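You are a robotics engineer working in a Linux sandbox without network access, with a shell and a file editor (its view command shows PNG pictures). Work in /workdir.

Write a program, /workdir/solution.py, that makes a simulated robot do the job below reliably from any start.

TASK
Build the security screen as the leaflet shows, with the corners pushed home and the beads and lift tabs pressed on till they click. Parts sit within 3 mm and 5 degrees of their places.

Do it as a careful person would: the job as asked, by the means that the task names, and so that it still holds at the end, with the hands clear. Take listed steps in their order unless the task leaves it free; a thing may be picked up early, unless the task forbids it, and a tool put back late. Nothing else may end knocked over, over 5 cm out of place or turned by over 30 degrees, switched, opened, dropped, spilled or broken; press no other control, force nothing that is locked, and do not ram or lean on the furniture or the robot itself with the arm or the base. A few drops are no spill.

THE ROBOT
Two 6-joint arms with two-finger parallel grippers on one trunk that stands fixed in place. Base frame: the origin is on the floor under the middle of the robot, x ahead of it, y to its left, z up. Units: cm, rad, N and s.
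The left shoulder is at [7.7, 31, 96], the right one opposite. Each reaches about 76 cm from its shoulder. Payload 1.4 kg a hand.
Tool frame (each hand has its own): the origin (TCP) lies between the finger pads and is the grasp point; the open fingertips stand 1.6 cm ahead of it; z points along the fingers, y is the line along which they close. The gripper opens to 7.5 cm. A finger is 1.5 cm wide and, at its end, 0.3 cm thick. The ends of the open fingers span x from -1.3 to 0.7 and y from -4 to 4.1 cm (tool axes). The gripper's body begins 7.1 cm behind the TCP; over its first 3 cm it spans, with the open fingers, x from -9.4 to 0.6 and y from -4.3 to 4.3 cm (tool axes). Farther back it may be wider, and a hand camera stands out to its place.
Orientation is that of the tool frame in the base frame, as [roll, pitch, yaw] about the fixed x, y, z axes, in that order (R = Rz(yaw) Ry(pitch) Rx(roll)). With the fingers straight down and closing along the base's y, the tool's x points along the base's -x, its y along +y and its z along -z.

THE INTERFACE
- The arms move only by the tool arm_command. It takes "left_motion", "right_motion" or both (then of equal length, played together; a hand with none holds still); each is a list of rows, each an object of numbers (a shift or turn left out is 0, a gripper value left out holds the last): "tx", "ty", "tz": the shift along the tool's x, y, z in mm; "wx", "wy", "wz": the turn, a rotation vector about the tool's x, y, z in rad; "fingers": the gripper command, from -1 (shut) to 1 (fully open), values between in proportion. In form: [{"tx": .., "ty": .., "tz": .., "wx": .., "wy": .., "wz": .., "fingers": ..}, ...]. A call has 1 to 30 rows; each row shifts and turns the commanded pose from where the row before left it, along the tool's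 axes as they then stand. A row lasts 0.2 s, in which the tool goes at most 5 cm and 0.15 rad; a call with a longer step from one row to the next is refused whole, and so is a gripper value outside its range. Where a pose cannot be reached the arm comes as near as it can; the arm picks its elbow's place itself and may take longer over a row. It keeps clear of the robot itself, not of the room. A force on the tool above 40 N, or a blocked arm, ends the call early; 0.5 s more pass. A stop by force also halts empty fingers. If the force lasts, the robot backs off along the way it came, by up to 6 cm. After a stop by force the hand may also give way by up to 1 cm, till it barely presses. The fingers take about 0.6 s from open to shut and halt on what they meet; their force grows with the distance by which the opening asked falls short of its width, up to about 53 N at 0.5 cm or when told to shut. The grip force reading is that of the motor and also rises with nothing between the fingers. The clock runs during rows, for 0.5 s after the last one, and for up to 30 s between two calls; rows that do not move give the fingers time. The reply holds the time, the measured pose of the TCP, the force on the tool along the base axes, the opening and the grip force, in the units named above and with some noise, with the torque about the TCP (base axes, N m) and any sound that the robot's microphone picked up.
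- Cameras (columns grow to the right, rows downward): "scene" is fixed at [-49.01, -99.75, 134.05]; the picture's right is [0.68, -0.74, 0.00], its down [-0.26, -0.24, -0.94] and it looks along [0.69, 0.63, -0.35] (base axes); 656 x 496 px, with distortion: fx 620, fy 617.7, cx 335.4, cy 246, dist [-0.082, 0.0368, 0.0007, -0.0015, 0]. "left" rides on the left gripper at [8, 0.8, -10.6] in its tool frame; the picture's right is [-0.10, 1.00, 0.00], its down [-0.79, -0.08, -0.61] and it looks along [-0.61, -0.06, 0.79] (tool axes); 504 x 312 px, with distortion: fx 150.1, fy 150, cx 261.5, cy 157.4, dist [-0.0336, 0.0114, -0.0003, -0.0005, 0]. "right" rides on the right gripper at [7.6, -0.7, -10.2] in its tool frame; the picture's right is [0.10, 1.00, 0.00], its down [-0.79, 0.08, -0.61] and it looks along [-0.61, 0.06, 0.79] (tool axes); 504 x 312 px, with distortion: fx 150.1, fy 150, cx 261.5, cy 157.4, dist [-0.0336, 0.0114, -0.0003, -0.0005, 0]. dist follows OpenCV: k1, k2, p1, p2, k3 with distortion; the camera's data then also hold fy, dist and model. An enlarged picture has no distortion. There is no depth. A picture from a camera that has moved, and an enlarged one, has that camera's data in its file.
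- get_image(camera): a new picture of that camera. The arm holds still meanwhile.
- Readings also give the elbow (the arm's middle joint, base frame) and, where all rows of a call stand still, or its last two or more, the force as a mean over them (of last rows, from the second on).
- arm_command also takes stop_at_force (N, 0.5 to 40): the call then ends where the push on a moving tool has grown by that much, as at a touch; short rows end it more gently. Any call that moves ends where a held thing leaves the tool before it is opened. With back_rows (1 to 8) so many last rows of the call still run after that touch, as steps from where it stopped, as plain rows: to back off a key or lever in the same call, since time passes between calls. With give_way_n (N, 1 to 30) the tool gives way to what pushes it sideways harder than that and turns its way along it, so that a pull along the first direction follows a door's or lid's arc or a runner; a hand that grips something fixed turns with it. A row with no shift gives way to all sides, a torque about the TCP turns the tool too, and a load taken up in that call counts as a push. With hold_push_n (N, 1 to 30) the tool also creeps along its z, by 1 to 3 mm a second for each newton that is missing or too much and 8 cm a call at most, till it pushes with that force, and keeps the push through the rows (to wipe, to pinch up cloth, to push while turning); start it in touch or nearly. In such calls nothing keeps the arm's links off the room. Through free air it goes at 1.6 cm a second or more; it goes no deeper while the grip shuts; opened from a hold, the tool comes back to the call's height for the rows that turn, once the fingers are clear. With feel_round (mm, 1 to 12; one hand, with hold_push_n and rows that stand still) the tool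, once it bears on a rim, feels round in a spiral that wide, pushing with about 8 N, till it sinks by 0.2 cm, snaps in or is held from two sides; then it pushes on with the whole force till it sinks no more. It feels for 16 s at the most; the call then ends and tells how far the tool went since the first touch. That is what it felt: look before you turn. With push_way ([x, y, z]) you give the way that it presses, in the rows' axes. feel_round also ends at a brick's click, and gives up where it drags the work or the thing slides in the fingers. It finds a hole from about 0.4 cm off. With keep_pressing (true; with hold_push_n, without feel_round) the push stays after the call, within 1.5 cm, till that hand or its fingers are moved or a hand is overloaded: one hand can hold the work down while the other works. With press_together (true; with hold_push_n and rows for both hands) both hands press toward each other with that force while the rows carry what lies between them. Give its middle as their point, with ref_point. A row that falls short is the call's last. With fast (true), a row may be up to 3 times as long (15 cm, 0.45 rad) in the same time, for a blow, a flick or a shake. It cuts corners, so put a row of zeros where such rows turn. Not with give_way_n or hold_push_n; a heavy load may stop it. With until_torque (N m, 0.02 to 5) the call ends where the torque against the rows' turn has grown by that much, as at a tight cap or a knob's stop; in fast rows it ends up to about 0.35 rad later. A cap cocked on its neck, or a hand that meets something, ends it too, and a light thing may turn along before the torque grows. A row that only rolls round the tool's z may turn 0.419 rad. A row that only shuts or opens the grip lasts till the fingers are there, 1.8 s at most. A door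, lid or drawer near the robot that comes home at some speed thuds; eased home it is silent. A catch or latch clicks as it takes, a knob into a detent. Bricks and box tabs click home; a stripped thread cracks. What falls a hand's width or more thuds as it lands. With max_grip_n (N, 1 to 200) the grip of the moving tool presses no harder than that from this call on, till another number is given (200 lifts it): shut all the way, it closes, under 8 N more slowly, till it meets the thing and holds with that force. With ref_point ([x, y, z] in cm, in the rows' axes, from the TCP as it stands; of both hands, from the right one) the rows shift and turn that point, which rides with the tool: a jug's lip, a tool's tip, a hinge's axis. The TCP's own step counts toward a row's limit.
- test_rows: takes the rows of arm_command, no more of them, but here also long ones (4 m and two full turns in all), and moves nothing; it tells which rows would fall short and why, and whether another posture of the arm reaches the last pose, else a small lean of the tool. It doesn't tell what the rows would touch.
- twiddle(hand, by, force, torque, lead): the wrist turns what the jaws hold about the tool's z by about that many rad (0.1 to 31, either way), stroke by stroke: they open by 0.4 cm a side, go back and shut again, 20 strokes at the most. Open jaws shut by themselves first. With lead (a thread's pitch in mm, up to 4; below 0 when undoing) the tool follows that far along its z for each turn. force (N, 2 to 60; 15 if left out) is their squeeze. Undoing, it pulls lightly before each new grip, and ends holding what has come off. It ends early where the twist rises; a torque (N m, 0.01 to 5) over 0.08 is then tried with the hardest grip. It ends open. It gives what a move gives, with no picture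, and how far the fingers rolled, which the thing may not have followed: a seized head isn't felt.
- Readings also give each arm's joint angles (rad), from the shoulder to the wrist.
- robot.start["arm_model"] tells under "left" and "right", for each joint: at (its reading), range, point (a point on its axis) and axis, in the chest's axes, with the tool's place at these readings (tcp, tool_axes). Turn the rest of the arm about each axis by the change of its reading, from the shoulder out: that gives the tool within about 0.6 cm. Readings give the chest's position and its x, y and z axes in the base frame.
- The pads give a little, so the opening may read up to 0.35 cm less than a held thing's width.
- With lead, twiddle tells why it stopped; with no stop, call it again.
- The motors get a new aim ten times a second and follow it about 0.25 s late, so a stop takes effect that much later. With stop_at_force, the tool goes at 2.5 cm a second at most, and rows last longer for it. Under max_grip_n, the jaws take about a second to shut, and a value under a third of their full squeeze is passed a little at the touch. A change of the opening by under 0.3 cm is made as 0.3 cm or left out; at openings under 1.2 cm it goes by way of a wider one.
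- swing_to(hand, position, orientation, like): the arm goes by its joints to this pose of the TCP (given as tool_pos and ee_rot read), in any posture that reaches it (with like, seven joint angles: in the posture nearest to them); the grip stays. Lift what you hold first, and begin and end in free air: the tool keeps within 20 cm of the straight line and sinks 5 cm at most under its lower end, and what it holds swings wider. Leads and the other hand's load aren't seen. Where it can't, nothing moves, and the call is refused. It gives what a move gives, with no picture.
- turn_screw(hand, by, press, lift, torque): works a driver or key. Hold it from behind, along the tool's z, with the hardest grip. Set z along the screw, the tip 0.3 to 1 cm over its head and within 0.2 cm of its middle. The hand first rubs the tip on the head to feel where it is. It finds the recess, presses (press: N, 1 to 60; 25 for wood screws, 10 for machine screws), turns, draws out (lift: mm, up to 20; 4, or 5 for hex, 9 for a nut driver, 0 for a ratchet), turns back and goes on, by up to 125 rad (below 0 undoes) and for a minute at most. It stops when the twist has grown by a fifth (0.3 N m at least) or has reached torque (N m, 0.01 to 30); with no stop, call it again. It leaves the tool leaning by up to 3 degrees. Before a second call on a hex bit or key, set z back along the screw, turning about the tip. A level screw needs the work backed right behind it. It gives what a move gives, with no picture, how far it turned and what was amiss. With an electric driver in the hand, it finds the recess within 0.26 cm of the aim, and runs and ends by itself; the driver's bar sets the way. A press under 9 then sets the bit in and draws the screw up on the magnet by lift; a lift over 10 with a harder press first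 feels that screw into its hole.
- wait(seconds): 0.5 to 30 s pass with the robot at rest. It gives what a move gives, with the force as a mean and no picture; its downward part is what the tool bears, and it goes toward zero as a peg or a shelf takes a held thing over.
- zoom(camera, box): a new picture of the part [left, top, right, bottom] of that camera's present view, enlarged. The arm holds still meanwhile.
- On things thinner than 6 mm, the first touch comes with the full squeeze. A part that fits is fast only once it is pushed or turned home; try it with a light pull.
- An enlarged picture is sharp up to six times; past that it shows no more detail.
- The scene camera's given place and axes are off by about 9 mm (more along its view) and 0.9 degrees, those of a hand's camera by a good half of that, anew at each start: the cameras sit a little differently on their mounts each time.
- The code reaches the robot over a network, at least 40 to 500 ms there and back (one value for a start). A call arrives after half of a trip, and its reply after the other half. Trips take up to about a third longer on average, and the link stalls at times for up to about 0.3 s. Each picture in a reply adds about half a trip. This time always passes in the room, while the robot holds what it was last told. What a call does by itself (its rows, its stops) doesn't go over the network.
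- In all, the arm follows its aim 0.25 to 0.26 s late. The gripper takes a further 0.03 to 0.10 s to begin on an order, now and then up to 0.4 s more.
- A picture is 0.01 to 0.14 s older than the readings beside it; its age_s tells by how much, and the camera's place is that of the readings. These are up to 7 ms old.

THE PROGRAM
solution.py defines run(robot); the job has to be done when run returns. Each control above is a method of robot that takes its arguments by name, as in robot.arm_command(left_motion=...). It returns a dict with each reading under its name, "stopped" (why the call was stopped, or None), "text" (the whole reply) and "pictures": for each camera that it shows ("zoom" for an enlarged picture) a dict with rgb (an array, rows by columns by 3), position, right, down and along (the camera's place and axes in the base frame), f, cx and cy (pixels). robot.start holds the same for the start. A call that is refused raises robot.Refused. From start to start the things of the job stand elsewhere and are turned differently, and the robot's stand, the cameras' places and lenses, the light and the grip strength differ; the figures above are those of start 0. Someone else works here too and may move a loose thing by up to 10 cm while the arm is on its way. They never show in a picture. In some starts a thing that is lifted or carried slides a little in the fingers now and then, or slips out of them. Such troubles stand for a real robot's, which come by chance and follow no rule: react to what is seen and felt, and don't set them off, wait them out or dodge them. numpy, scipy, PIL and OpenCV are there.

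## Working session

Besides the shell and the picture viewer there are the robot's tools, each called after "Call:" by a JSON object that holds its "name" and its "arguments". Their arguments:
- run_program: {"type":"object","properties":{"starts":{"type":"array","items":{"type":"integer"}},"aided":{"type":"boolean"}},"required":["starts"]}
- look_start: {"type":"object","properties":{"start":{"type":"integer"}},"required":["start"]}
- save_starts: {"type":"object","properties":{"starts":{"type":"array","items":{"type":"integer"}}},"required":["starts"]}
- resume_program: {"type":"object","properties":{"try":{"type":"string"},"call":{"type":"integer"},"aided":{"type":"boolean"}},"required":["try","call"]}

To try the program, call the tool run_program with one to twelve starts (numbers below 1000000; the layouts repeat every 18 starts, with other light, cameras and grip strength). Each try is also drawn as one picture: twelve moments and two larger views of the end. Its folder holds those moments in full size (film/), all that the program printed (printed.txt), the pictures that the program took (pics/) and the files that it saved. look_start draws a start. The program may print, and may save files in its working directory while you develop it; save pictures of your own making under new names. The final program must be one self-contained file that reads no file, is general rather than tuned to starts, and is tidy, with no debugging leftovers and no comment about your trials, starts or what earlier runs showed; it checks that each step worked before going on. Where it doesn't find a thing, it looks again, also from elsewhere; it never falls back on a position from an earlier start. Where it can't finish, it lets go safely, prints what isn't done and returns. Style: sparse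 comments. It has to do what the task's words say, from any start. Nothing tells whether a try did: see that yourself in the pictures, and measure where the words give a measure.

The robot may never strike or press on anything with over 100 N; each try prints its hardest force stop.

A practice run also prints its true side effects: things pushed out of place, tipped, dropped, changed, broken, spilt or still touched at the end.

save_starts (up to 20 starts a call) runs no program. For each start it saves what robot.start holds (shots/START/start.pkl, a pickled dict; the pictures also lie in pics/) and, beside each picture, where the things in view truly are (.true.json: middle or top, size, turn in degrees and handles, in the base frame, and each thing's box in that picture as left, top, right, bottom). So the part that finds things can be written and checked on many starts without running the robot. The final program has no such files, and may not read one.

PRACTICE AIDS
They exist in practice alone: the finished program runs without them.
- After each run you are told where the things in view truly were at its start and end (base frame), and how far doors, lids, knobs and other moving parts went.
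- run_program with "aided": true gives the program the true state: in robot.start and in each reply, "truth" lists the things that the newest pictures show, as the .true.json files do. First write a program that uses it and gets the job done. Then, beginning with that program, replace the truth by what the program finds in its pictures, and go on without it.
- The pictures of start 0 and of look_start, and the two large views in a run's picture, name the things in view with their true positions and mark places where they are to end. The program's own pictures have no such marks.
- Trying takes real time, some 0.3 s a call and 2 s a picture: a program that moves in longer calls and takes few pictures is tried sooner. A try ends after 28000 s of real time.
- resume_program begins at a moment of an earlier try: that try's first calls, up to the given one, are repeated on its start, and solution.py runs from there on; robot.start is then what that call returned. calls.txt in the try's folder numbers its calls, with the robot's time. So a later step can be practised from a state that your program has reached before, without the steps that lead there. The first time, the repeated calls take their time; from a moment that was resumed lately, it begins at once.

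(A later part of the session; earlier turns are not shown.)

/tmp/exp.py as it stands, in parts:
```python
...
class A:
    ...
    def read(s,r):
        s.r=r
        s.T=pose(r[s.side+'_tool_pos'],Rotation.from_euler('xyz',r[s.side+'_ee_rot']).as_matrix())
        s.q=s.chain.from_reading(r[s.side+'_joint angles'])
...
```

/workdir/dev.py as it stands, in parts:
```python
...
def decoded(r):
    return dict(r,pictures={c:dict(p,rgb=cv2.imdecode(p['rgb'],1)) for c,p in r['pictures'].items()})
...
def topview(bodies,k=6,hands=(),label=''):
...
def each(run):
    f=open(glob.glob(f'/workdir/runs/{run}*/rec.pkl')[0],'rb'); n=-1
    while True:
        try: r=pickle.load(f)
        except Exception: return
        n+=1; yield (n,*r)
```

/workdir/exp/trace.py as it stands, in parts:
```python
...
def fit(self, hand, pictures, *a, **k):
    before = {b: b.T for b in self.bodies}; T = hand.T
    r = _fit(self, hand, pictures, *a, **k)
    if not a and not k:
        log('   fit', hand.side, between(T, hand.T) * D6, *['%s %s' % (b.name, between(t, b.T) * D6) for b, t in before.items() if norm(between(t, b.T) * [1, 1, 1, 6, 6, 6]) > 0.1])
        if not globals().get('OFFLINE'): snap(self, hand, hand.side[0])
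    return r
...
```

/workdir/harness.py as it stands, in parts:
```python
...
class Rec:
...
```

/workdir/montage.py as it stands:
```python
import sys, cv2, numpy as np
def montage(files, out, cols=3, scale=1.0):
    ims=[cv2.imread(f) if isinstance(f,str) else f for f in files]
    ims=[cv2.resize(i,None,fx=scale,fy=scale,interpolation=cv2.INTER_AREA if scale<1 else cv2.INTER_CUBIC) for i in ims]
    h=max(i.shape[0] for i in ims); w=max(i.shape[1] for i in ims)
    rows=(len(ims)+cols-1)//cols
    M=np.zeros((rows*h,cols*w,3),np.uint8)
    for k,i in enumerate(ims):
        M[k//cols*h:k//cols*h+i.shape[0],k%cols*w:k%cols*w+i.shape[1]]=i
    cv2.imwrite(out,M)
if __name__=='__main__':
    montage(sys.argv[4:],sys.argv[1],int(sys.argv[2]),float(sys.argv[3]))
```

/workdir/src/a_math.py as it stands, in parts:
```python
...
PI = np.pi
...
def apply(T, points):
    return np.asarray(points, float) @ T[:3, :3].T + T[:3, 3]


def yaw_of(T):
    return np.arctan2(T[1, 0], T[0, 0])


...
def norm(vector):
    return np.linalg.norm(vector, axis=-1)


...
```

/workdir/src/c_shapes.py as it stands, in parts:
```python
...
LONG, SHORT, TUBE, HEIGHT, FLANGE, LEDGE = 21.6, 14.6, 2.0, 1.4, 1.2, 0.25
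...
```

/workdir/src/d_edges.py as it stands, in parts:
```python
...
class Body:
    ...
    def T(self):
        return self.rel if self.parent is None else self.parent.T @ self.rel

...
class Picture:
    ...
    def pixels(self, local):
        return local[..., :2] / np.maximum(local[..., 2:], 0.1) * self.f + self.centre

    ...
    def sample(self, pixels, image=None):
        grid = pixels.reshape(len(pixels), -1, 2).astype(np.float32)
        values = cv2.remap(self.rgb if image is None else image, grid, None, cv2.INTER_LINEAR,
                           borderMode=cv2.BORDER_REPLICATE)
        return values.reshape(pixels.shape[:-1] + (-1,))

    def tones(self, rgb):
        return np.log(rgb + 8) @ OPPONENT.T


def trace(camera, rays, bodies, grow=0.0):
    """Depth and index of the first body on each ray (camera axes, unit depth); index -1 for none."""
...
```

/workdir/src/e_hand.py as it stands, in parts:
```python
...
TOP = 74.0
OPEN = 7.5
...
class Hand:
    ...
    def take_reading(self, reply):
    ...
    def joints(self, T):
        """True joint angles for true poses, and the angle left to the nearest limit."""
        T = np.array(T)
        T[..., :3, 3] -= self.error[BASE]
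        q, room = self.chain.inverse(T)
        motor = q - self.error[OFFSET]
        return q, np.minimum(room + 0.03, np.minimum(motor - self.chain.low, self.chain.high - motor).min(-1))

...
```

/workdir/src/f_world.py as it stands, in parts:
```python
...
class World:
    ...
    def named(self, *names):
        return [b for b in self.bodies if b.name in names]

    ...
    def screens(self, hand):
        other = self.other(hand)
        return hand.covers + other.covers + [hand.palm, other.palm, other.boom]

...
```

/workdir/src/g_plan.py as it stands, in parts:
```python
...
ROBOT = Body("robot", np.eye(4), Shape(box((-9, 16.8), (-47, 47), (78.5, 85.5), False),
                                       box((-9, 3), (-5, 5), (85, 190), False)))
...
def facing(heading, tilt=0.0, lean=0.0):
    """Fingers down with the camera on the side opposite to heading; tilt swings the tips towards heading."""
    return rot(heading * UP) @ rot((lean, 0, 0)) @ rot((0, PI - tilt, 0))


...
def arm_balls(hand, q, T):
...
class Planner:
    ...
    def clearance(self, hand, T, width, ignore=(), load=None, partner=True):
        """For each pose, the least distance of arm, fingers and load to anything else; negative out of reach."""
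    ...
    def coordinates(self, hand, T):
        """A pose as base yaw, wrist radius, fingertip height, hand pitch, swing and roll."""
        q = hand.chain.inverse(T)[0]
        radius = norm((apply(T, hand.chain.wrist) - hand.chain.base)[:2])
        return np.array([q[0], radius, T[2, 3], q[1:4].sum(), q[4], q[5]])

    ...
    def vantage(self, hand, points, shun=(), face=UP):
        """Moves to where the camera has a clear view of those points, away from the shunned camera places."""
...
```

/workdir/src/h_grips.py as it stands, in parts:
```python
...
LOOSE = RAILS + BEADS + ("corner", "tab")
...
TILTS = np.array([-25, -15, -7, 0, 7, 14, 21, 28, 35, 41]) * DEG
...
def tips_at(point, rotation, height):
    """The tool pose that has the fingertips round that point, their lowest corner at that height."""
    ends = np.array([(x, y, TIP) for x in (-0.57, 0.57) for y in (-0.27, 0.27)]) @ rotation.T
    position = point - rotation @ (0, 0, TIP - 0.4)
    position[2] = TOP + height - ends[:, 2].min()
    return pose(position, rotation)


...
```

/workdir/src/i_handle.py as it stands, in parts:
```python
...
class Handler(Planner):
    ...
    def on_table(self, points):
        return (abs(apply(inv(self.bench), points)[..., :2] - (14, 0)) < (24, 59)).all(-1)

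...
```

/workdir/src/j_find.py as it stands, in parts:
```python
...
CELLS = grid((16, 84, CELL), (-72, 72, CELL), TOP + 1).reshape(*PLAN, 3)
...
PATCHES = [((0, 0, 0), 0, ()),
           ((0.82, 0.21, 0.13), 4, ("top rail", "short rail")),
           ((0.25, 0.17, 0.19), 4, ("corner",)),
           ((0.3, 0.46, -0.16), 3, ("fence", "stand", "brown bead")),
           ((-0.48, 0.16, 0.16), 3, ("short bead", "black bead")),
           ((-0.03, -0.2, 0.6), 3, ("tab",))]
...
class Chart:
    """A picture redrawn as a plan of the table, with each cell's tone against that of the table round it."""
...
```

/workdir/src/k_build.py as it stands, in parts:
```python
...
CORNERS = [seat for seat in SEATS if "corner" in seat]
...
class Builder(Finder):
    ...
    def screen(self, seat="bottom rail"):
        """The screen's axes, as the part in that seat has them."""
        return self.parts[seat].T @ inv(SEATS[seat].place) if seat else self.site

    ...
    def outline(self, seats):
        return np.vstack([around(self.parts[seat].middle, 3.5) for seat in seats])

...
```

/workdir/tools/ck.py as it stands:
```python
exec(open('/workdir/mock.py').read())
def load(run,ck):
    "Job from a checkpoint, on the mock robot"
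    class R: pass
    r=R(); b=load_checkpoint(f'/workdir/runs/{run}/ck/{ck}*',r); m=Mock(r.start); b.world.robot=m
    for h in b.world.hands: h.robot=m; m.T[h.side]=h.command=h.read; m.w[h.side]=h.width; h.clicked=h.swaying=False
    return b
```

```bash
cd /workdir && cat > /tmp/a.py <<'E'
exec(open('/workdir/tools/ck.py').read())
for run,ck in (('026_start37','0627_fail'),('026_start46','0872_fail'),('026_start48','0773_fail')):
    b=load(run,ck); w=b.world; h=w.right
    print(run,'right at',h.T[:3,3],'left at',w.left.T[:3,3], 'start clearance',b.clearance(h,[h.T],OPEN))
    _r=b.route
    def route(hand,goal,width,partner=True):
        p=_r(hand,goal,width,partner); print('  route',goal[:3,3],b.coordinates(hand,goal),b.clearance(hand,[goal],width),hand.joints(goal)[1],p is not None); return p
    b.route=route
    _c=b.clearance
    def cl(hand,T,*a,**k):
        r=_c(hand,T,*a,**k)
        if len(r)>200: print('  free',(r>2).sum(),'reach',(r>-9).sum())
        return r
    b.clearance=cl
    try: b.vantage(h,b.outline(CORNERS))
    except Failed as e: print(e)
E
python3 /tmp/a.py
```

```text
026_start37 right at [ 16.   -51.89 100.91] left at [53.85 36.65 76.25] start clearance [4.]
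[627 0] vantage right ..
  free 0 reach 3
the right camera gets no view
026_start46 right at [ 15.93 -52.19 101.31] left at [41.02 11.13 76.13] start clearance [4.]
[872 0] vantage right ..
  free 0 reach 11
the right camera gets no view
026_start48 right at [ 16.03 -52.   101.14] left at [39.06 22.92 76.02] start clearance [4.]
[773 0] vantage right ..
  free 0 reach 3
the right camera gets no view
```

```bash
cd /workdir && ls runs/026_start45/ck | tr '\n' ' '; tools/lg 026_start45 1141 1208 'FAILED|mesh miss|mesh plan|reply|touch' 170; cat > /tmp/a.py <<'E'
exec(open('/workdir/tools/ck.py').read())
b=load('026_start45','1172_fail'); w=b.world; h=w.left
point=apply(b.parts["left rail"].T, (0, -0.2, HEIGHT))
poses = np.array([tips_at(point, facing(heading, tilt), point[2] - TOP) for heading in yaw_of(b.screen()) + np.arange(4) * PI / 2 for tilt in TILTS[2:8]])
for p in (True,False): print(b.clearance(h,poses,0.3,list(b.parts.values()),partner=p).reshape(4,-1))
o=w.right
th=arm_balls(o,o.true_q[None],o.T[None])[0]
for i in (1,7,13,19):
    q,_=h.joints(poses[i:i+1]); m=arm_balls(h,q,poses[i:i+1])[0]
    d=cdist(m[:,:3],th[:,:3])-m[:,3:]-th[:,3]; d[:3]=99; k=np.unravel_index(d.argmin(),d.shape); print(i,d.min(),k,m[k[0]],th[k[1]])
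cv2.imwrite('v/a.png',topview(w.bodies,hands=w.hands))
E
python3 /tmp/a.py; grep -h "reply" runs/02[56]*/log.txt | sed -E 's/^\[[0-9 ]+\] +//' | cut -c1-260 | sort | uniq -c | sort -rn | head -20
```

```text
0422_found.pkl 0495_s1.pkl 0590_s2.pkl 0650_s3.pkl 0717_s4.pkl 0783_s5.pkl 0843_s6.pkl 0916_s7.pkl 0999_s8.pkl 1073_s9.pkl 1141_s10.pkl 1172_fail.pkl 1181_s10.pkl 1207_fail.pkl 1215_fail.pkl 1224_fail.pkl 1231_fail.pkl 1240_fail.pkl 1247_fail.pkl 1254_fail.pkl 1261_fail.pkl [1141 1336] mesh plan [-1. -1. 16.] slope 18.0 cost 3.1
[1141 1336] mesh plan [-1. -1. 16.] slope 18.0 cost 3.0
[1160 1369] mesh miss [-1.49 -0.02 0.08 0.49] edge z [76.63 76.83 85.24]
[1163 1371] mesh miss [-0.89 0.09 0.74 0.04] edge z [77.12 77.26 85.85]
[1166 1373] mesh miss [-0.79 0.14 0.9 -0.02] edge z [75.64 75.74 84.53]
[1169 1375] mesh miss [0.25 0.13 1.93 0.12] edge z [75.52 75.6 84.35]
[1172 1377] mesh miss [0.1 0.15 1.67 -0.02] edge z [75.21 75.5 83.87]
[1172 1377] mesh plan [-1. -1. 16.] slope 21.0 cost 0.0
[1172 1377] touch left [39.52 52.97 75.4 ] [..8]
[1172 1377] FAILED 10 the fingertips don't reach the place to press
[1188 1393] mesh miss [-2.01 -0.54 -0.56 -0.12] edge z [79.59 78.89 87.37]
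[1191 1395] mesh miss [-0.84 0.13 0.62 -0.1 ] edge z [76.95 77.02 85.18]
[1196 1399] mesh miss [-0.64 0.16 0.88 -0.1 ] edge z [76.02 75.91 84.3 ]
[1201 1403] mesh miss [-0.35 0.13 0.99 -0.08] edge z [75.71 75.98 83.6 ]
[1207 1407] mesh miss [0.79 -0.79 2.09 -0.65] edge z [77.21 75.11 83.56]
[1207 1407] mesh plan [-1. -1. 16.] slope 18.0 cost 0.0
[1207 1407] touch left [39.47 53.11 75.4 ] [..8]
[1207 1407] FAILED 10 the fingertips don't reach the place to press
[[-9.   -9.   -9.   -9.   -9.   -9.  ]
 [-0.23 -0.17 -0.14 -0.15 -0.2  -0.2 ]
 [-0.28 -0.19 -0.18 -0.2  -0.22 -1.02]
 [-9.   -9.   -9.   -9.   -9.   -9.  ]]
[[-9.   -9.   -9.   -9.   -9.   -9.  ]
 [-0.23 -0.17 -0.14 -0.15 -0.2  -0.2 ]
 [-0.28 -0.19 -0.18 -0.2  -0.22 -1.02]
 [-9.   -9.   -9.   -9.   -9.   -9.  ]]
1 16.979398397512472 (np.int64(26), np.int64(17)) [39.4  44.37 87.5   2.2 ] [33.99 24.13 89.86  1.9 ]
7 17.690714587205505 (np.int64(3), np.int64(10)) [ 19.84  38.53 109.72   4.8 ] [30.52 17.7  95.7   4.8 ]
13 16.087861824603415 (np.int64(30), np.int64(17)) [39.39 44.27 88.6   2.9 ] [33.99 24.13 89.86  1.9 ]
19 20.606318101208853 (np.int64(3), np.int64(10)) [ 16.    38.18 112.5    4.8 ] [30.52 17.7  95.7   4.8 ]
     12 reply: None ['taken']
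      1 reply: stopped in row 5 (left hand): the held thing left the tool; the commanded pose is now the measured one ['stopped in row 5 (left hand): the held thing left the tool; the commanded pose is now the measured one']
      1 reply: None ['right hand out of reach, approached as far as the arm can: row 25 (row 25: the arm would meet the other arm; short by 2.3 cm and 0.052 rad)']
      1 reply: None ['right hand out of reach, approached as far as the arm can: row 1 (row 1: the arm would meet the other arm; short by 2.2 cm and 0.052 rad)']
      1 reply: None ['heard: snap']
```

```bash
cd /workdir && tools/lg 026_start45 1160 1208 'truth sec|settle|fit l' 190; python3 montage.py v/a.png 2 0.6 runs/026_start45/ov/{1166,1169,1201,1207}_l_1.jpg
```

```text
[1160 1369] fit left [0.01 -0.08 -0.06 -0.14 -0. -0.14] mesh [0.35 0.04 -0.69 -0.9 -1.75 -1.94]
[1160 1369] fit left [-0. -0.01 -0.02 -0.03 -0.04 -0. ] mesh [-0. -0.05 -0.07 0.05 -0.55 0.28]
[1160 1369] truth security mesh panel [39.1, 39.0, 81.2] 88.0 21 | mine [39.11 39.16 81.08] -92.1 21.1
[1161 1371] settle [-0.02 -0.06 0.14 -0.13 -0.11 -0.54] push [3.25 6. -1.77]
[1163 1371] fit left [-0. -0. -0. -0.01 -0.02 -0.01] mesh [-0.18 -0. -0.16 -0.02 -0.38 0.71]
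[1163 1371] truth security mesh panel [39.4, 39.7, 81.7] 89.0 22 | mine [39.28 39.78 81.61] -90.6 21.4
[1164 1373] settle [-0.04 -0.12 -0.27 -0.4 0.03 0.2 ] push [3.51 6.28 -1.83]
[1166 1373] fit left [-0. -0.01 -0.01 -0.03 -0.01 0.01]
[1166 1373] truth security mesh panel [39.4, 39.8, 80.4] 89.0 22 | mine [39.29 39.89 80.2 ] -90.4 21.9
[1167 1375] settle [-0.08 0.22 0.4 0.24 -0.29 0.19] push [3.86 6.57 -1.97]
[1169 1375] fit left [-0. -0.01 0. -0.01 -0. 0.01] mesh [-0.03 0.23 0.08 0.22 -0.22 0.13]
[1169 1375] fit left [-0. -0.01 0. -0.01 -0. 0.01] mesh [-0.03 0.35 0.04 -0.21 0.22 -0.37]
[1169 1375] fit left [-0. -0.01 0. -0. -0. 0.01] mesh [0.05 0.14 0.22 -0.12 2.12 -1.42]
[1169 1375] truth security mesh panel [39.7, 40.0, 80.1] 89.0 22 | mine [39.23 40.92 80.05] -90.8 21.8
[1170 1377] settle [0.12 0.23 0.68 0.78 -0.41 -0.15] push [2.56 4.54 -1.33]
[1172 1377] fit left [-0. -0.01 0. 0.03 0.02 0.01] mesh [-0.27 0.14 0.02 0.01 -0.56 0.84]
[1172 1377] fit left [-0.01 -0.01 0. 0.02 0.01 0.01] mesh [0.45 -0.1 -0.15 0.14 1.56 -1.33]
[1172 1377] truth security mesh panel [39.7, 39.9, 79.9] 88.0 21 | mine [39.28 40.7 79.71] -90.4 21.1
[1181 1385] fit left [0.02 0.04 0.03 0.01 0.28 0.07] corner [0.12 -0.03 0. -0. 0. -0.28] short rail [0.11 -0.04 0. 0. 0. 0.03] studded rail [0.1 -0.06 0. 0. -0. -0.04] mesh [-0.04 0.12 0.11 
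[1188 1393] fit left [0.05 -0.03 0.03 -0.05 -0.29 -0.15] mesh [0.46 -0.65 0.01 -0.53 2.82 -2.54]
[1188 1393] fit left [0. -0. -0.01 -0.02 -0.03 -0.03] mesh [0.04 -0.18 -0.13 -0.28 -0.64 0.43]
[1188 1393] truth security mesh panel [39.7, 38.3, 83.4] 89.0 20 | mine [39.7 38.52 83.4 ] -91.9 20.2
[1189 1395] settle [0.04 -0.21 -0.68 -0.25 0.86 -0.37] push [2.2 4.73 -1.31]
[1191 1395] fit left [-0.01 -0. -0.01 -0.02 -0.03 0.04] mesh [-0.1 0.13 0.31 1.07 -1.11 0.82]
[1191 1395] fit left [-0.01 -0. -0. -0.01 -0.02 0.03] mesh [0.45 -0.27 -0.2 -1.07 0.7 -0.83]
[1191 1395] truth security mesh panel [39.8, 39.3, 81.0] 90.0 21 | mine [39.36 39.7 81.18] -90.3 20.2
[1194 1399] settle [0.02 0.03 0.03 0.07 -0.02 0.18] push [-2.43 -4.75 2.57]
[1196 1399] fit left [-0.01 -0.01 -0. 0.01 -0. 0.04] mesh [-0.06 0.03 -0.08 -0.33 0.41 0.12]
[1196 1399] truth security mesh panel [39.7, 39.5, 80.0] 90.0 22 | mine [39.35 39.9 80.23] -90.2 20.6
[1199 1403] settle [0.15 0.04 0.27 0.5 -0.5 0.05] push [-2.98 -5.69 1.75]
[1201 1403] fit left [0. -0.02 -0.01 0.02 0. 0. ] corner [-0.03 0.14 0. -0. 0. 0.2 ] corner [0.06 0.09 0. -0. -0. 0.24] mesh [-0.24 0.13 0.2 1.14 -0.45 0.75]
[1201 1403] fit left [-0. -0.01 -0. 0.01 0. 0. ] mesh [0.55 0.46 -0.31 -2.14 2.52 -1.63]
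[1201 1403] truth security mesh panel [39.9, 39.7, 79.5] 89.0 21 | mine [39.36 40.16 79.82] -90.1 19.1
[1205 1407] settle [0.09 0.17 0.46 0.93 -0.68 0.1 ] push [-1.07 -1.76 -1.65]
[1207 1407] fit left [0. -0.02 -0.01 -0. -0. -0.02] mesh [-0.18 0.32 0.26 0.6 -1.17 0.93]
[1207 1407] fit left [0. -0.01 -0.01 0. -0. -0.02] mesh [-0.02 0.55 0.52 0.34 3.57 -0.98]
[1207 1407] fit left [0. -0.01 -0. 0. -0. -0.02] mesh [0.65 0.09 0.25 -1.12 5.96 -3.47]
[1207 1407] fit left [-0. -0.01 -0.01 0. -0. -0.02] mesh [0.01 -0.01 -0.09 0.49 -0.44 0.25]
[1207 1407] truth security mesh panel [40.1, 40.1, 79.1] 89.0 19 | mine [40.09 41.33 79.96] -90.9 19.7
```

```bash
cd /workdir && tools/lg 026_start45 0 423 'identify' 150 | grep -E "bead" | sed -E "s/'//g" | awk 'NR<=14 || /</' ; tools/lg 026_start45 0 423 'forget' 150; tools/lg 026_start45 420 424 'truth.*bead'; ls runs/026_start45/ov | awk -F_ '$1>90 && $1<125' | tr '\n' ' '
```

```text
[67 82] identify [black bead] [49.33 -24.01] -> [<black bead [49.7 -23.7]>]
[79 96] identify [black bead, short bead] [42.66 -0.77] -> []
[80 96] identify [black bead, short bead] [52.57 -14.15] -> []
[85 103] identify [black bead, short bead] [43.55 0.02] -> []
[92 114] identify [brown bead] [47.44 -17.71] -> [<brown bead [47.8 -17.5]>]
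[93 114] identify [black bead, short bead] [43.79 0.83] -> [<short bead [43.9 1.2]>]
[104 136] identify [black bead, short bead] [52.67 -14.33] -> []
[138 203] identify [black bead, short bead] [52.7 -14.37] -> []
[145 212] identify [black bead, short bead] [52.03 -14.49] -> []
[156 228] identify [black bead, short bead] [52.21 -14.55] -> []
[175 260] identify [black bead, short bead] [52.06 -14.47] -> []
[196 305] identify [black bead, short bead] [52.91 -14.35] -> []
[227 355] identify [black bead, short bead] [52.68 -14.22] -> []
[234 369] identify [black bead, short bead] [52.68 -13.53] -> []
[422 669] identify [black bead, short bead] [53.55 -13.45] -> [<short bead [54.3 -13.5]>]
[423 669] truth long clamping bead [49.7, -23.8, 74.6] 178.0 0 | mine [49.63 -23.82 74.6 ] -1.4 0.0
[423 669] truth long clamping bead [48.0, -17.5, 74.6] 0.0 0 | mine [47.99 -17.47 74.6 ] 0.0 0.0
[423 669] truth short clamping bead [44.1, 1.2, 74.6] 48.0 0 | mine [44.1 1.31 74.6 ] 47.7 0.0
[423 669] truth short clamping bead [54.3, -13.4, 74.6] 10.0 0 | mine [54.28 -13.49 74.6 ] 10.1 0.0
0091_r_0.jpg 0092_id.jpg 0093_id.jpg 0096_r_0.jpg 0103_r_0.jpg 0104_id.jpg 0111_l_0.jpg 0115_l_0.jpg 0119_r_0.jpg 0123_r_0.jpg 
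```

```bash
cd /workdir && cat > /tmp/a.py <<'E'
exec(open('/workdir/tools/ck.py').read())
b=load('026_start45','0422_found'); w=b.world; h=w.right
ims=[]
for i,name,k,r in each('026_start45'):
    if name in('arm_command','wait'): last=r
    if i in (103,137,144,155):
        for hh in w.hands: hh.take_reading(last)
        p=Picture(decoded(r)['pictures']['zoom'])
        h=min(w.hands,key=lambda hh:norm(hh.camera[:3,3]-p.given[:3,3])); w.fit(h,[p])
        c=Chart(p,h.camera,w.screens(h)+[ROBOT]+w.named('mesh','leaflet'))
        kinds=np.argmin([norm((c.tones - tone) * [0.35, 1, 1]) for tone, _, _ in PATCHES], axis=0)*c.seen
        col=np.array([(60,110,60),(255,255,255),(150,150,150),(40,100,200),(0,0,0),(255,0,0)],np.uint8)[kinds]; col[~c.seen]=(100,0,100)
        o=p.sample(p.pixels(c.local))[...,::-1].astype(np.uint8)
        s=np.s_[70:210,160:290]
        ims.append(cv2.resize(np.vstack([cv2.convertScaleAbs(o[s],alpha=1.6),col[s]]),None,fx=2.5,fy=2.5,interpolation=0))
    if i>156: break
cv2.imwrite('v/a.png',np.hstack(ims))
E
python3 /tmp/a.py | tail -3
```

```text
[422 0]    fit right [ 0.02 -0.12 -0.03 -0.13  0.03 -0.15]
[422 0]    fit right [-0.03 -0.04 -0.01 -0.11  0.07  0.01]
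[422 0]    fit right [-0.01  0.12  0.02  0.28  0.04  0.4 ]
```

View /workdir/v/a.png

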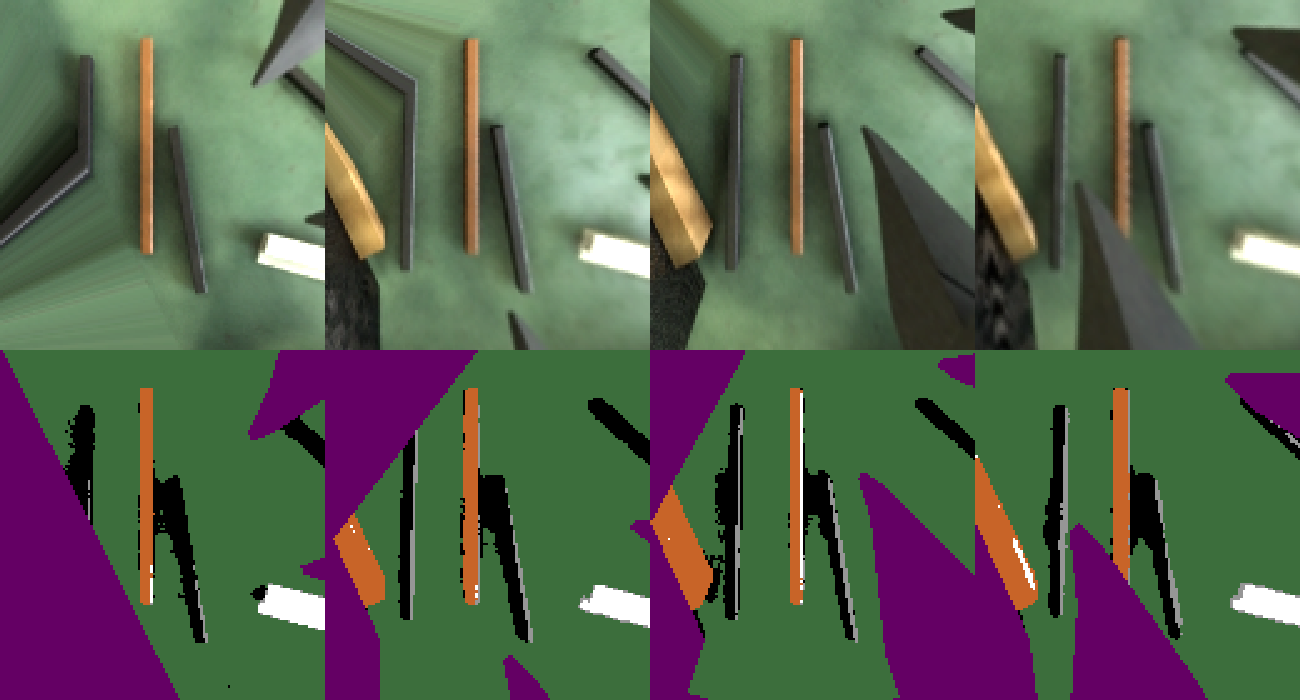

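```bash
cd /workdir && ls tools && cat > /tmp/a.py <<'E'
exec(open('/workdir/tools/ck.py').read())
def log(*a): pass
for run in sys.argv[1:]:
    b=load(run,'*found'); w=b.world; n=min(Rec.n,100); B=[];S=[]
    for i,name,k,r in each(run):
        if name in('arm_command','wait'): last=r
        if i>n: break
        if i>30 and name=='zoom' and k['box'][2]-k['box'][0]>500:
            for hh in w.hands: hh.take_reading(last)
            p=Picture(decoded(r)['pictures']['zoom']); h=getattr(w,k['camera']); w.fit(h,[p])
            c=Chart(p,h.camera,w.screens(h)+[ROBOT]+w.named('mesh','leaflet'))
            kinds=np.argmin([norm((c.tones - tone) * [0.35, 1, 1]) for tone, _, _ in PATCHES], axis=0)*c.seen
            m=(kinds==4)&b.on_table(CELLS); rays=(c.local/c.local[...,2:])[m]
            B.append(c.tones[m][trace(h.camera,rays,w.named('short bead','black bead'),-0.1)[1]>=0])
            S.append(c.tones[m][(trace(h.camera,rays,w.bodies,0.25)[1]<0)&(trace(h.camera,rays,w.named(*LOOSE),2.5)[1]>=0)])
    B,S=np.vstack(B),np.vstack(S)
    out=[]
    for sh in ((-0.55,0.0,0.0),(-0.55,0.03,0.03),(-0.55,0.05,0.06)):
        f=lambda X:(norm((X-sh)*[.35,1,1])<norm((X-PATCHES[4][0])*[.35,1,1])).mean()
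        out+=[f(B),f(S)]
    print(run,len(B),np.median(B,0),len(S),np.median(S,0),np.array(out),flush=True)
E
(python3 /tmp/a.py 026_start45 026_start36 026_start37 026_start46 025_start38 025_start39 > /tmp/o1 & python3 /tmp/a.py 026_start47 026_start48 025_start40 025_start41 025_start42 025_start44 > /tmp/o2; wait); cat /tmp/o1 /tmp/o2
```

```text
c2.py
ck.py
lf.py
lg
m.py
m2.py
m3
m3.py
026_start45 8187 [-0.45  0.15  0.14] 996 [-0.59  0.1  -0.  ] [0.15 0.78 0.21 0.87 0.27 0.91]
026_start36 7314 [-0.51  0.13  0.14] 728 [-0.71  0.07 -0.03] [0.22 0.97 0.29 0.99 0.35 0.99]
026_start37 8255 [-0.67  0.13  0.09] 395 [-0.62  0.02  0.02] [0.35 0.93 0.44 0.96 0.51 0.97]
026_start46 6846 [-0.43  0.16  0.15] 767 [-0.67  0.11 -0.02] [0.11 0.74 0.18 0.82 0.23 0.86]
025_start38 9444 [-0.47  0.14  0.15] 501 [-0.66  0.07 -0.03] [0.2  0.96 0.25 0.99 0.3  1.  ]
025_start39 8639 [-0.51  0.15  0.14] 1168 [-0.54  0.08  0.03] [0.19 0.74 0.25 0.8  0.3  0.84]
026_start47 5579 [-0.48  0.15  0.18] 506 [-0.59  0.08 -0.01] [0.09 0.9  0.13 0.93 0.17 0.94]
026_start48 9639 [-0.43  0.15  0.16] 1084 [-0.71  0.09 -0.06] [0.12 0.9  0.16 0.94 0.2  0.96]
025_start40 6666 [-0.52  0.17  0.15] 1324 [-0.64  0.08 -0.03] [0.13 0.99 0.17 1.   0.21 1.  ]
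025_start41 8655 [-0.58  0.15  0.14] 307 [-0.52  0.12  0.07] [0.19 0.46 0.25 0.59 0.32 0.67]
025_start42 6071 [-0.4   0.16  0.14] 587 [-0.68  0.07 -0.03] [0.13 0.94 0.18 0.96 0.22 0.97]
025_start44 5313 [-0.37  0.15  0.16] 202 [-0.51  0.06  0.02] [0.08 0.8  0.14 0.86 0.18 0.91]
```

```bash
cd /workdir && grep "forget" runs/026*/log.txt | cut -c10-90; grep -h "agree" runs/026*/log.txt | grep -v mesh | awk '{s=$(NF-1); n=$NF; if (n>=2) {h[int(s*10)]++}} END{for(i=0;i<=10;i++) printf "%d:%d ", i, h[i]; print ""}'; tools/lg 026_start47 276 345 'pick|put|relay|reply|FAILED|identify|truth short|recover' 140; tools/lg 026_start37 607 720 'view gaps|pick|FAILED' 150
```

```text
start46/log.txt:[1231 1276] forget <mesh [45.7 25.6]>
start47/log.txt:[291 304] forget <short rail [59.6 34. ]>
0:0 1:0 2:0 3:0 4:0 5:44 6:244 7:972 8:704 9:3 10:0 
[276 288] relay <short rail [59.6 33.8]> [[left,[..56]]] ..
[276 288] pick left <short rail [59.6 33.8]> grip(w2.0 c0.3 at [-0.4 -0. 2.1] tilt 21)
[291 304] reply: stopped in row 5 (left hand): the held thing left the tool; the commanded pose is now the measured one ['stopped in row 5 (
[291 304] FAILED 3 the left arm was stopped
[291 304] recover
[298 310] identify ['short rail', 'top rail'] [59.02 33.38] -> [<short rail [59.4 34. ]>]
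[303 314] relay <corner [51.4 50.4]> [[left,[..66]]] ..
[303 314] pick left <corner [51.4 50.4]> grip(w5.4 c0.0 at [-0.1 1.7 1.9] tilt 7)
[318 331] put left T([49.1 53.7 74. ] yaw 81)
[330 341] relay <short rail [59.5 34. ]> [[left,[..56]]] ..
[330 341] pick left <short rail [59.5 34. ]> grip(w2.0 c0.5 at [-0.6 0. 2.1] tilt 28)
[341 354] put left T([48.3 -2.4 74. ] yaw -110)
[614 606] view gaps [0.02 0. -0.02 -0.05 3.35 -0.04 3.37 -0.01] skew -0.15 [np.float64(0.22), np.float64(0.25)]
[614 606] pick left <top rail [53.1 37. ]> grip(w2.0 c0.0 at [-0.1 -0. 2.1] tilt -7) 0
[627 621] FAILED 8 the right camera gets no view
[636 628] view gaps [0.02 0. 0. -0.01 3.44 0. 3.49 0. ] skew -0.15 [np.float64(0.25), np.float64(0.07)]
[644 634] view gaps [0. 0.01 -0. -0. 3.41 0.01 3.56 0.02] skew -0.11 [np.float64(0.26), np.float64(0.05)]
[644 634] pick left <short rail [40.6 48.9]> grip(w2.0 c0.0 at [-4.4 -0. 2.1] tilt 7) 0
[673 658] view gaps [0.01 0.03 -0.02 -0. 3.38 0.01 3.54 -0.01] skew -0.18 [np.float64(0.16), np.float64(0.04)]
[673 658] pick left <short rail [41. 24.]> grip(w2.0 c0.0 at [4.4 -0. 2.1] tilt 7) 0
[704 683] view gaps [-0.01 0.02 -0.02 0.02 3.38 -0.03 3.55 -0.04] skew -0.08 [np.float64(0.1), np.float64(0.22)]
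[704 683] pick left <top rail [53.2 36.8]> grip(w2.0 c0.0 at [-0.1 -0. 2.1] tilt -7) 0
[715 696] FAILED 8 the right camera gets no view
```

```bash
cd /workdir && for s in 38 39 40 41 42 44; do f=runs/025_start$s/log.txt; if grep -q "STEP 11" $f; then echo == $s; sed -n '/STEP 10/,/STEP 12/p' $f | grep -E "truth sec|mesh miss|bear|view gaps" | sed -E 's/ +/ /g; s/\[ /[/g; s/security mesh panel//; s/\[np.*//' | sed -n '7,22p' | cut -c1-110; fi; done
```

```text
== 38
[686 588] mesh miss [-0.25 -0.07 4.67 -0. ] edge z [74.62 75.14 89.41]
[686 588] truth  [39.5, 33.8, 82.3] 91.0 37 | mine [39.43 34.38 82.22] -88.8 37.9
[690 590] mesh miss [-0.24 -0.2 4.72 -0.08] edge z [74.54 74.55 89.12]
[690 590] truth  [39.6, 33.8, 82.0] 91.0 37 | mine [39.55 34.41 81.91] -89.0 38.0
[696 600] mesh miss [0.4 0.01 0.38 0.52] edge z [75.35 75.31 76.36]
[696 600] truth  [39.2, 34.4, 74.9] 88.0 4 | mine [39.19 32.55 75.94] -90.1 2.5
[698 600] mesh miss [0.47 -0. 0.46 0.58] edge z [75.38 75.35 76.37]
[698 600] truth  [39.2, 34.4, 74.9] 88.0 4 | mine [39.18 32.66 75.97] -90.4 2.4
[700 600] mesh miss [0.42 0.02 0.42 0.55] edge z [75.43 75.37 76.35]
[700 600] truth  [39.2, 34.4, 74.9] 88.0 4 | mine [39.18 32.62 75.97] -90.3 2.3
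[720 623] bear [39.62 43.13 75.09] push [-0.02 0.3 -3.4 ]
[724 634] truth  [39.2, 34.4, 74.9] 88.0 4 | mine [39.01 33.61 74.35] -90.6 0.0
[727 636] mesh miss [1.91 -0.11 1.88 0.17] edge z [76.57 75.71 75.74]
[727 636] truth  [39.2, 34.4, 74.9] 88.0 4 | mine [39.4 33.98 76.04] -89.3 3.1
[740 648] bear [39.58 34.02 75.12] push [0.26 -0.06 -4.09]
[743 654] bear [39.4 31.63 75.09] push [-0.59 -1.24 -4.25]
== 40
[743 969] mesh miss [-0.54 0.01 4.7 -0.18] edge z [74.95 75.1 89.76]
[743 969] truth  [38.6, 33.0, 82.4] 90.0 39 | mine [38.91 33.32 82.47] -90.8 38.4
[748 974] mesh miss [-0.47 -0. 4.84 -0.23] edge z [74.39 74.77 89.36]
[748 974] truth  [38.7, 33.3, 82.0] 89.0 39 | mine [38.94 33.51 82.05] -90.8 38.6
[754 985] mesh miss [0.17 -0.2 0.4 0.81] edge z [74.84 74.86 76.61]
[754 985] truth  [38.3, 31.1, 75.5] 86.0 6 | mine [38.55 31.56 75.83] -94.2 4.3
[759 990] mesh miss [0.14 -0.03 0.34 0.31] edge z [75.04 74.92 76.6 ]
[759 990] truth  [38.7, 31.0, 75.5] 88.0 6 | mine [38.75 31.55 75.89] -92.6 3.9
[764 995] mesh miss [0.2 0.14 0.4 0.06] edge z [74.93 74.87 76.53]
[764 995] truth  [38.9, 31.1, 75.4] 89.0 6 | mine [38.77 31.64 75.81] -91.6 4.0
[786 1023] bear [39.15 42.1 74.57] push [0.1 0. -3.41]
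[791 1040] truth  [38.9, 31.1, 74.4] 88.0 0 | mine [38.55 31.89 74.35] -91.3 0.0
[794 1042] mesh miss [0.15 0.03 0.37 -0.1 ] edge z [73.94 74.23 74.71]
[794 1042] truth  [38.9, 31.1, 74.4] 88.0 0 | mine [38.88 31.41 74.5 ] -91.2 1.8
[807 1059] bear [39.03 31.36 75.27] push [0.06 -0.21 -2.94]
[813 1065] bear [38.95 31.4 74.56] push [0.13 -0.22 -3.7 ]
== 42
[790 886] mesh miss [-0.46 0.17 1.53 0.01] edge z [74.62 74.65 84.18]
[790 886] truth  [38.5, 21.7, 79.7] 92.0 24 | mine [38.32 22.04 79.5 ] -88.1 23.7
[793 888] mesh miss [-0.38 -0.02 1.6 -0.05] edge z [74.62 74.75 84.23]
[793 888] truth  [38.7, 21.7, 79.7] 92.0 24 | mine [38.43 22.12 79.55] -88.5 23.8
[799 896] mesh miss [-0.44 -0.11 -0.4 -0.13] edge z [74.51 74.46 76.32]
[799 896] truth  [38.8, 21.1, 75.5] 92.0 5 | mine [38.54 21.07 75.5 ] -88.5 4.4
[804 900] mesh miss [-0.35 -0.13 -0.33 -0.1 ] edge z [74.62 74.56 76.17]
[804 900] truth  [38.8, 21.4, 75.4] 92.0 5 | mine [38.54 21.15 75.48] -88.7 3.8
[809 904] mesh miss [-0.17 -0.3 -0.11 0.06] edge z [74.93 74.65 75.93]
[809 904] truth  [38.7, 21.7, 75.4] 92.0 5 | mine [38.52 21.49 75.46] -89.5 2.9
[830 928] bear [38.74 32.01 74.76] push [0.73 1.14 -3.89]
[835 945] truth  [38.5, 21.3, 74.4] 92.0 0 | mine [38.52 21.74 74.35] -89.4 0.0
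[838 950] mesh miss [-0.16 0.01 -0.1 0.03] edge z [73.7 75.26 74.78]
[838 950] truth  [38.5, 21.3, 74.4] 92.0 0 | mine [38.39 21.34 74.73] -88.4 5.4
[859 973] bear [38.42 21.37 74.55] push [0.12 -0.26 -3.28]
[860 975] truth  [38.5, 21.3, 74.4] 92.0 0 | mine [38.45 21.49 74.35] -88.2 0.0
```

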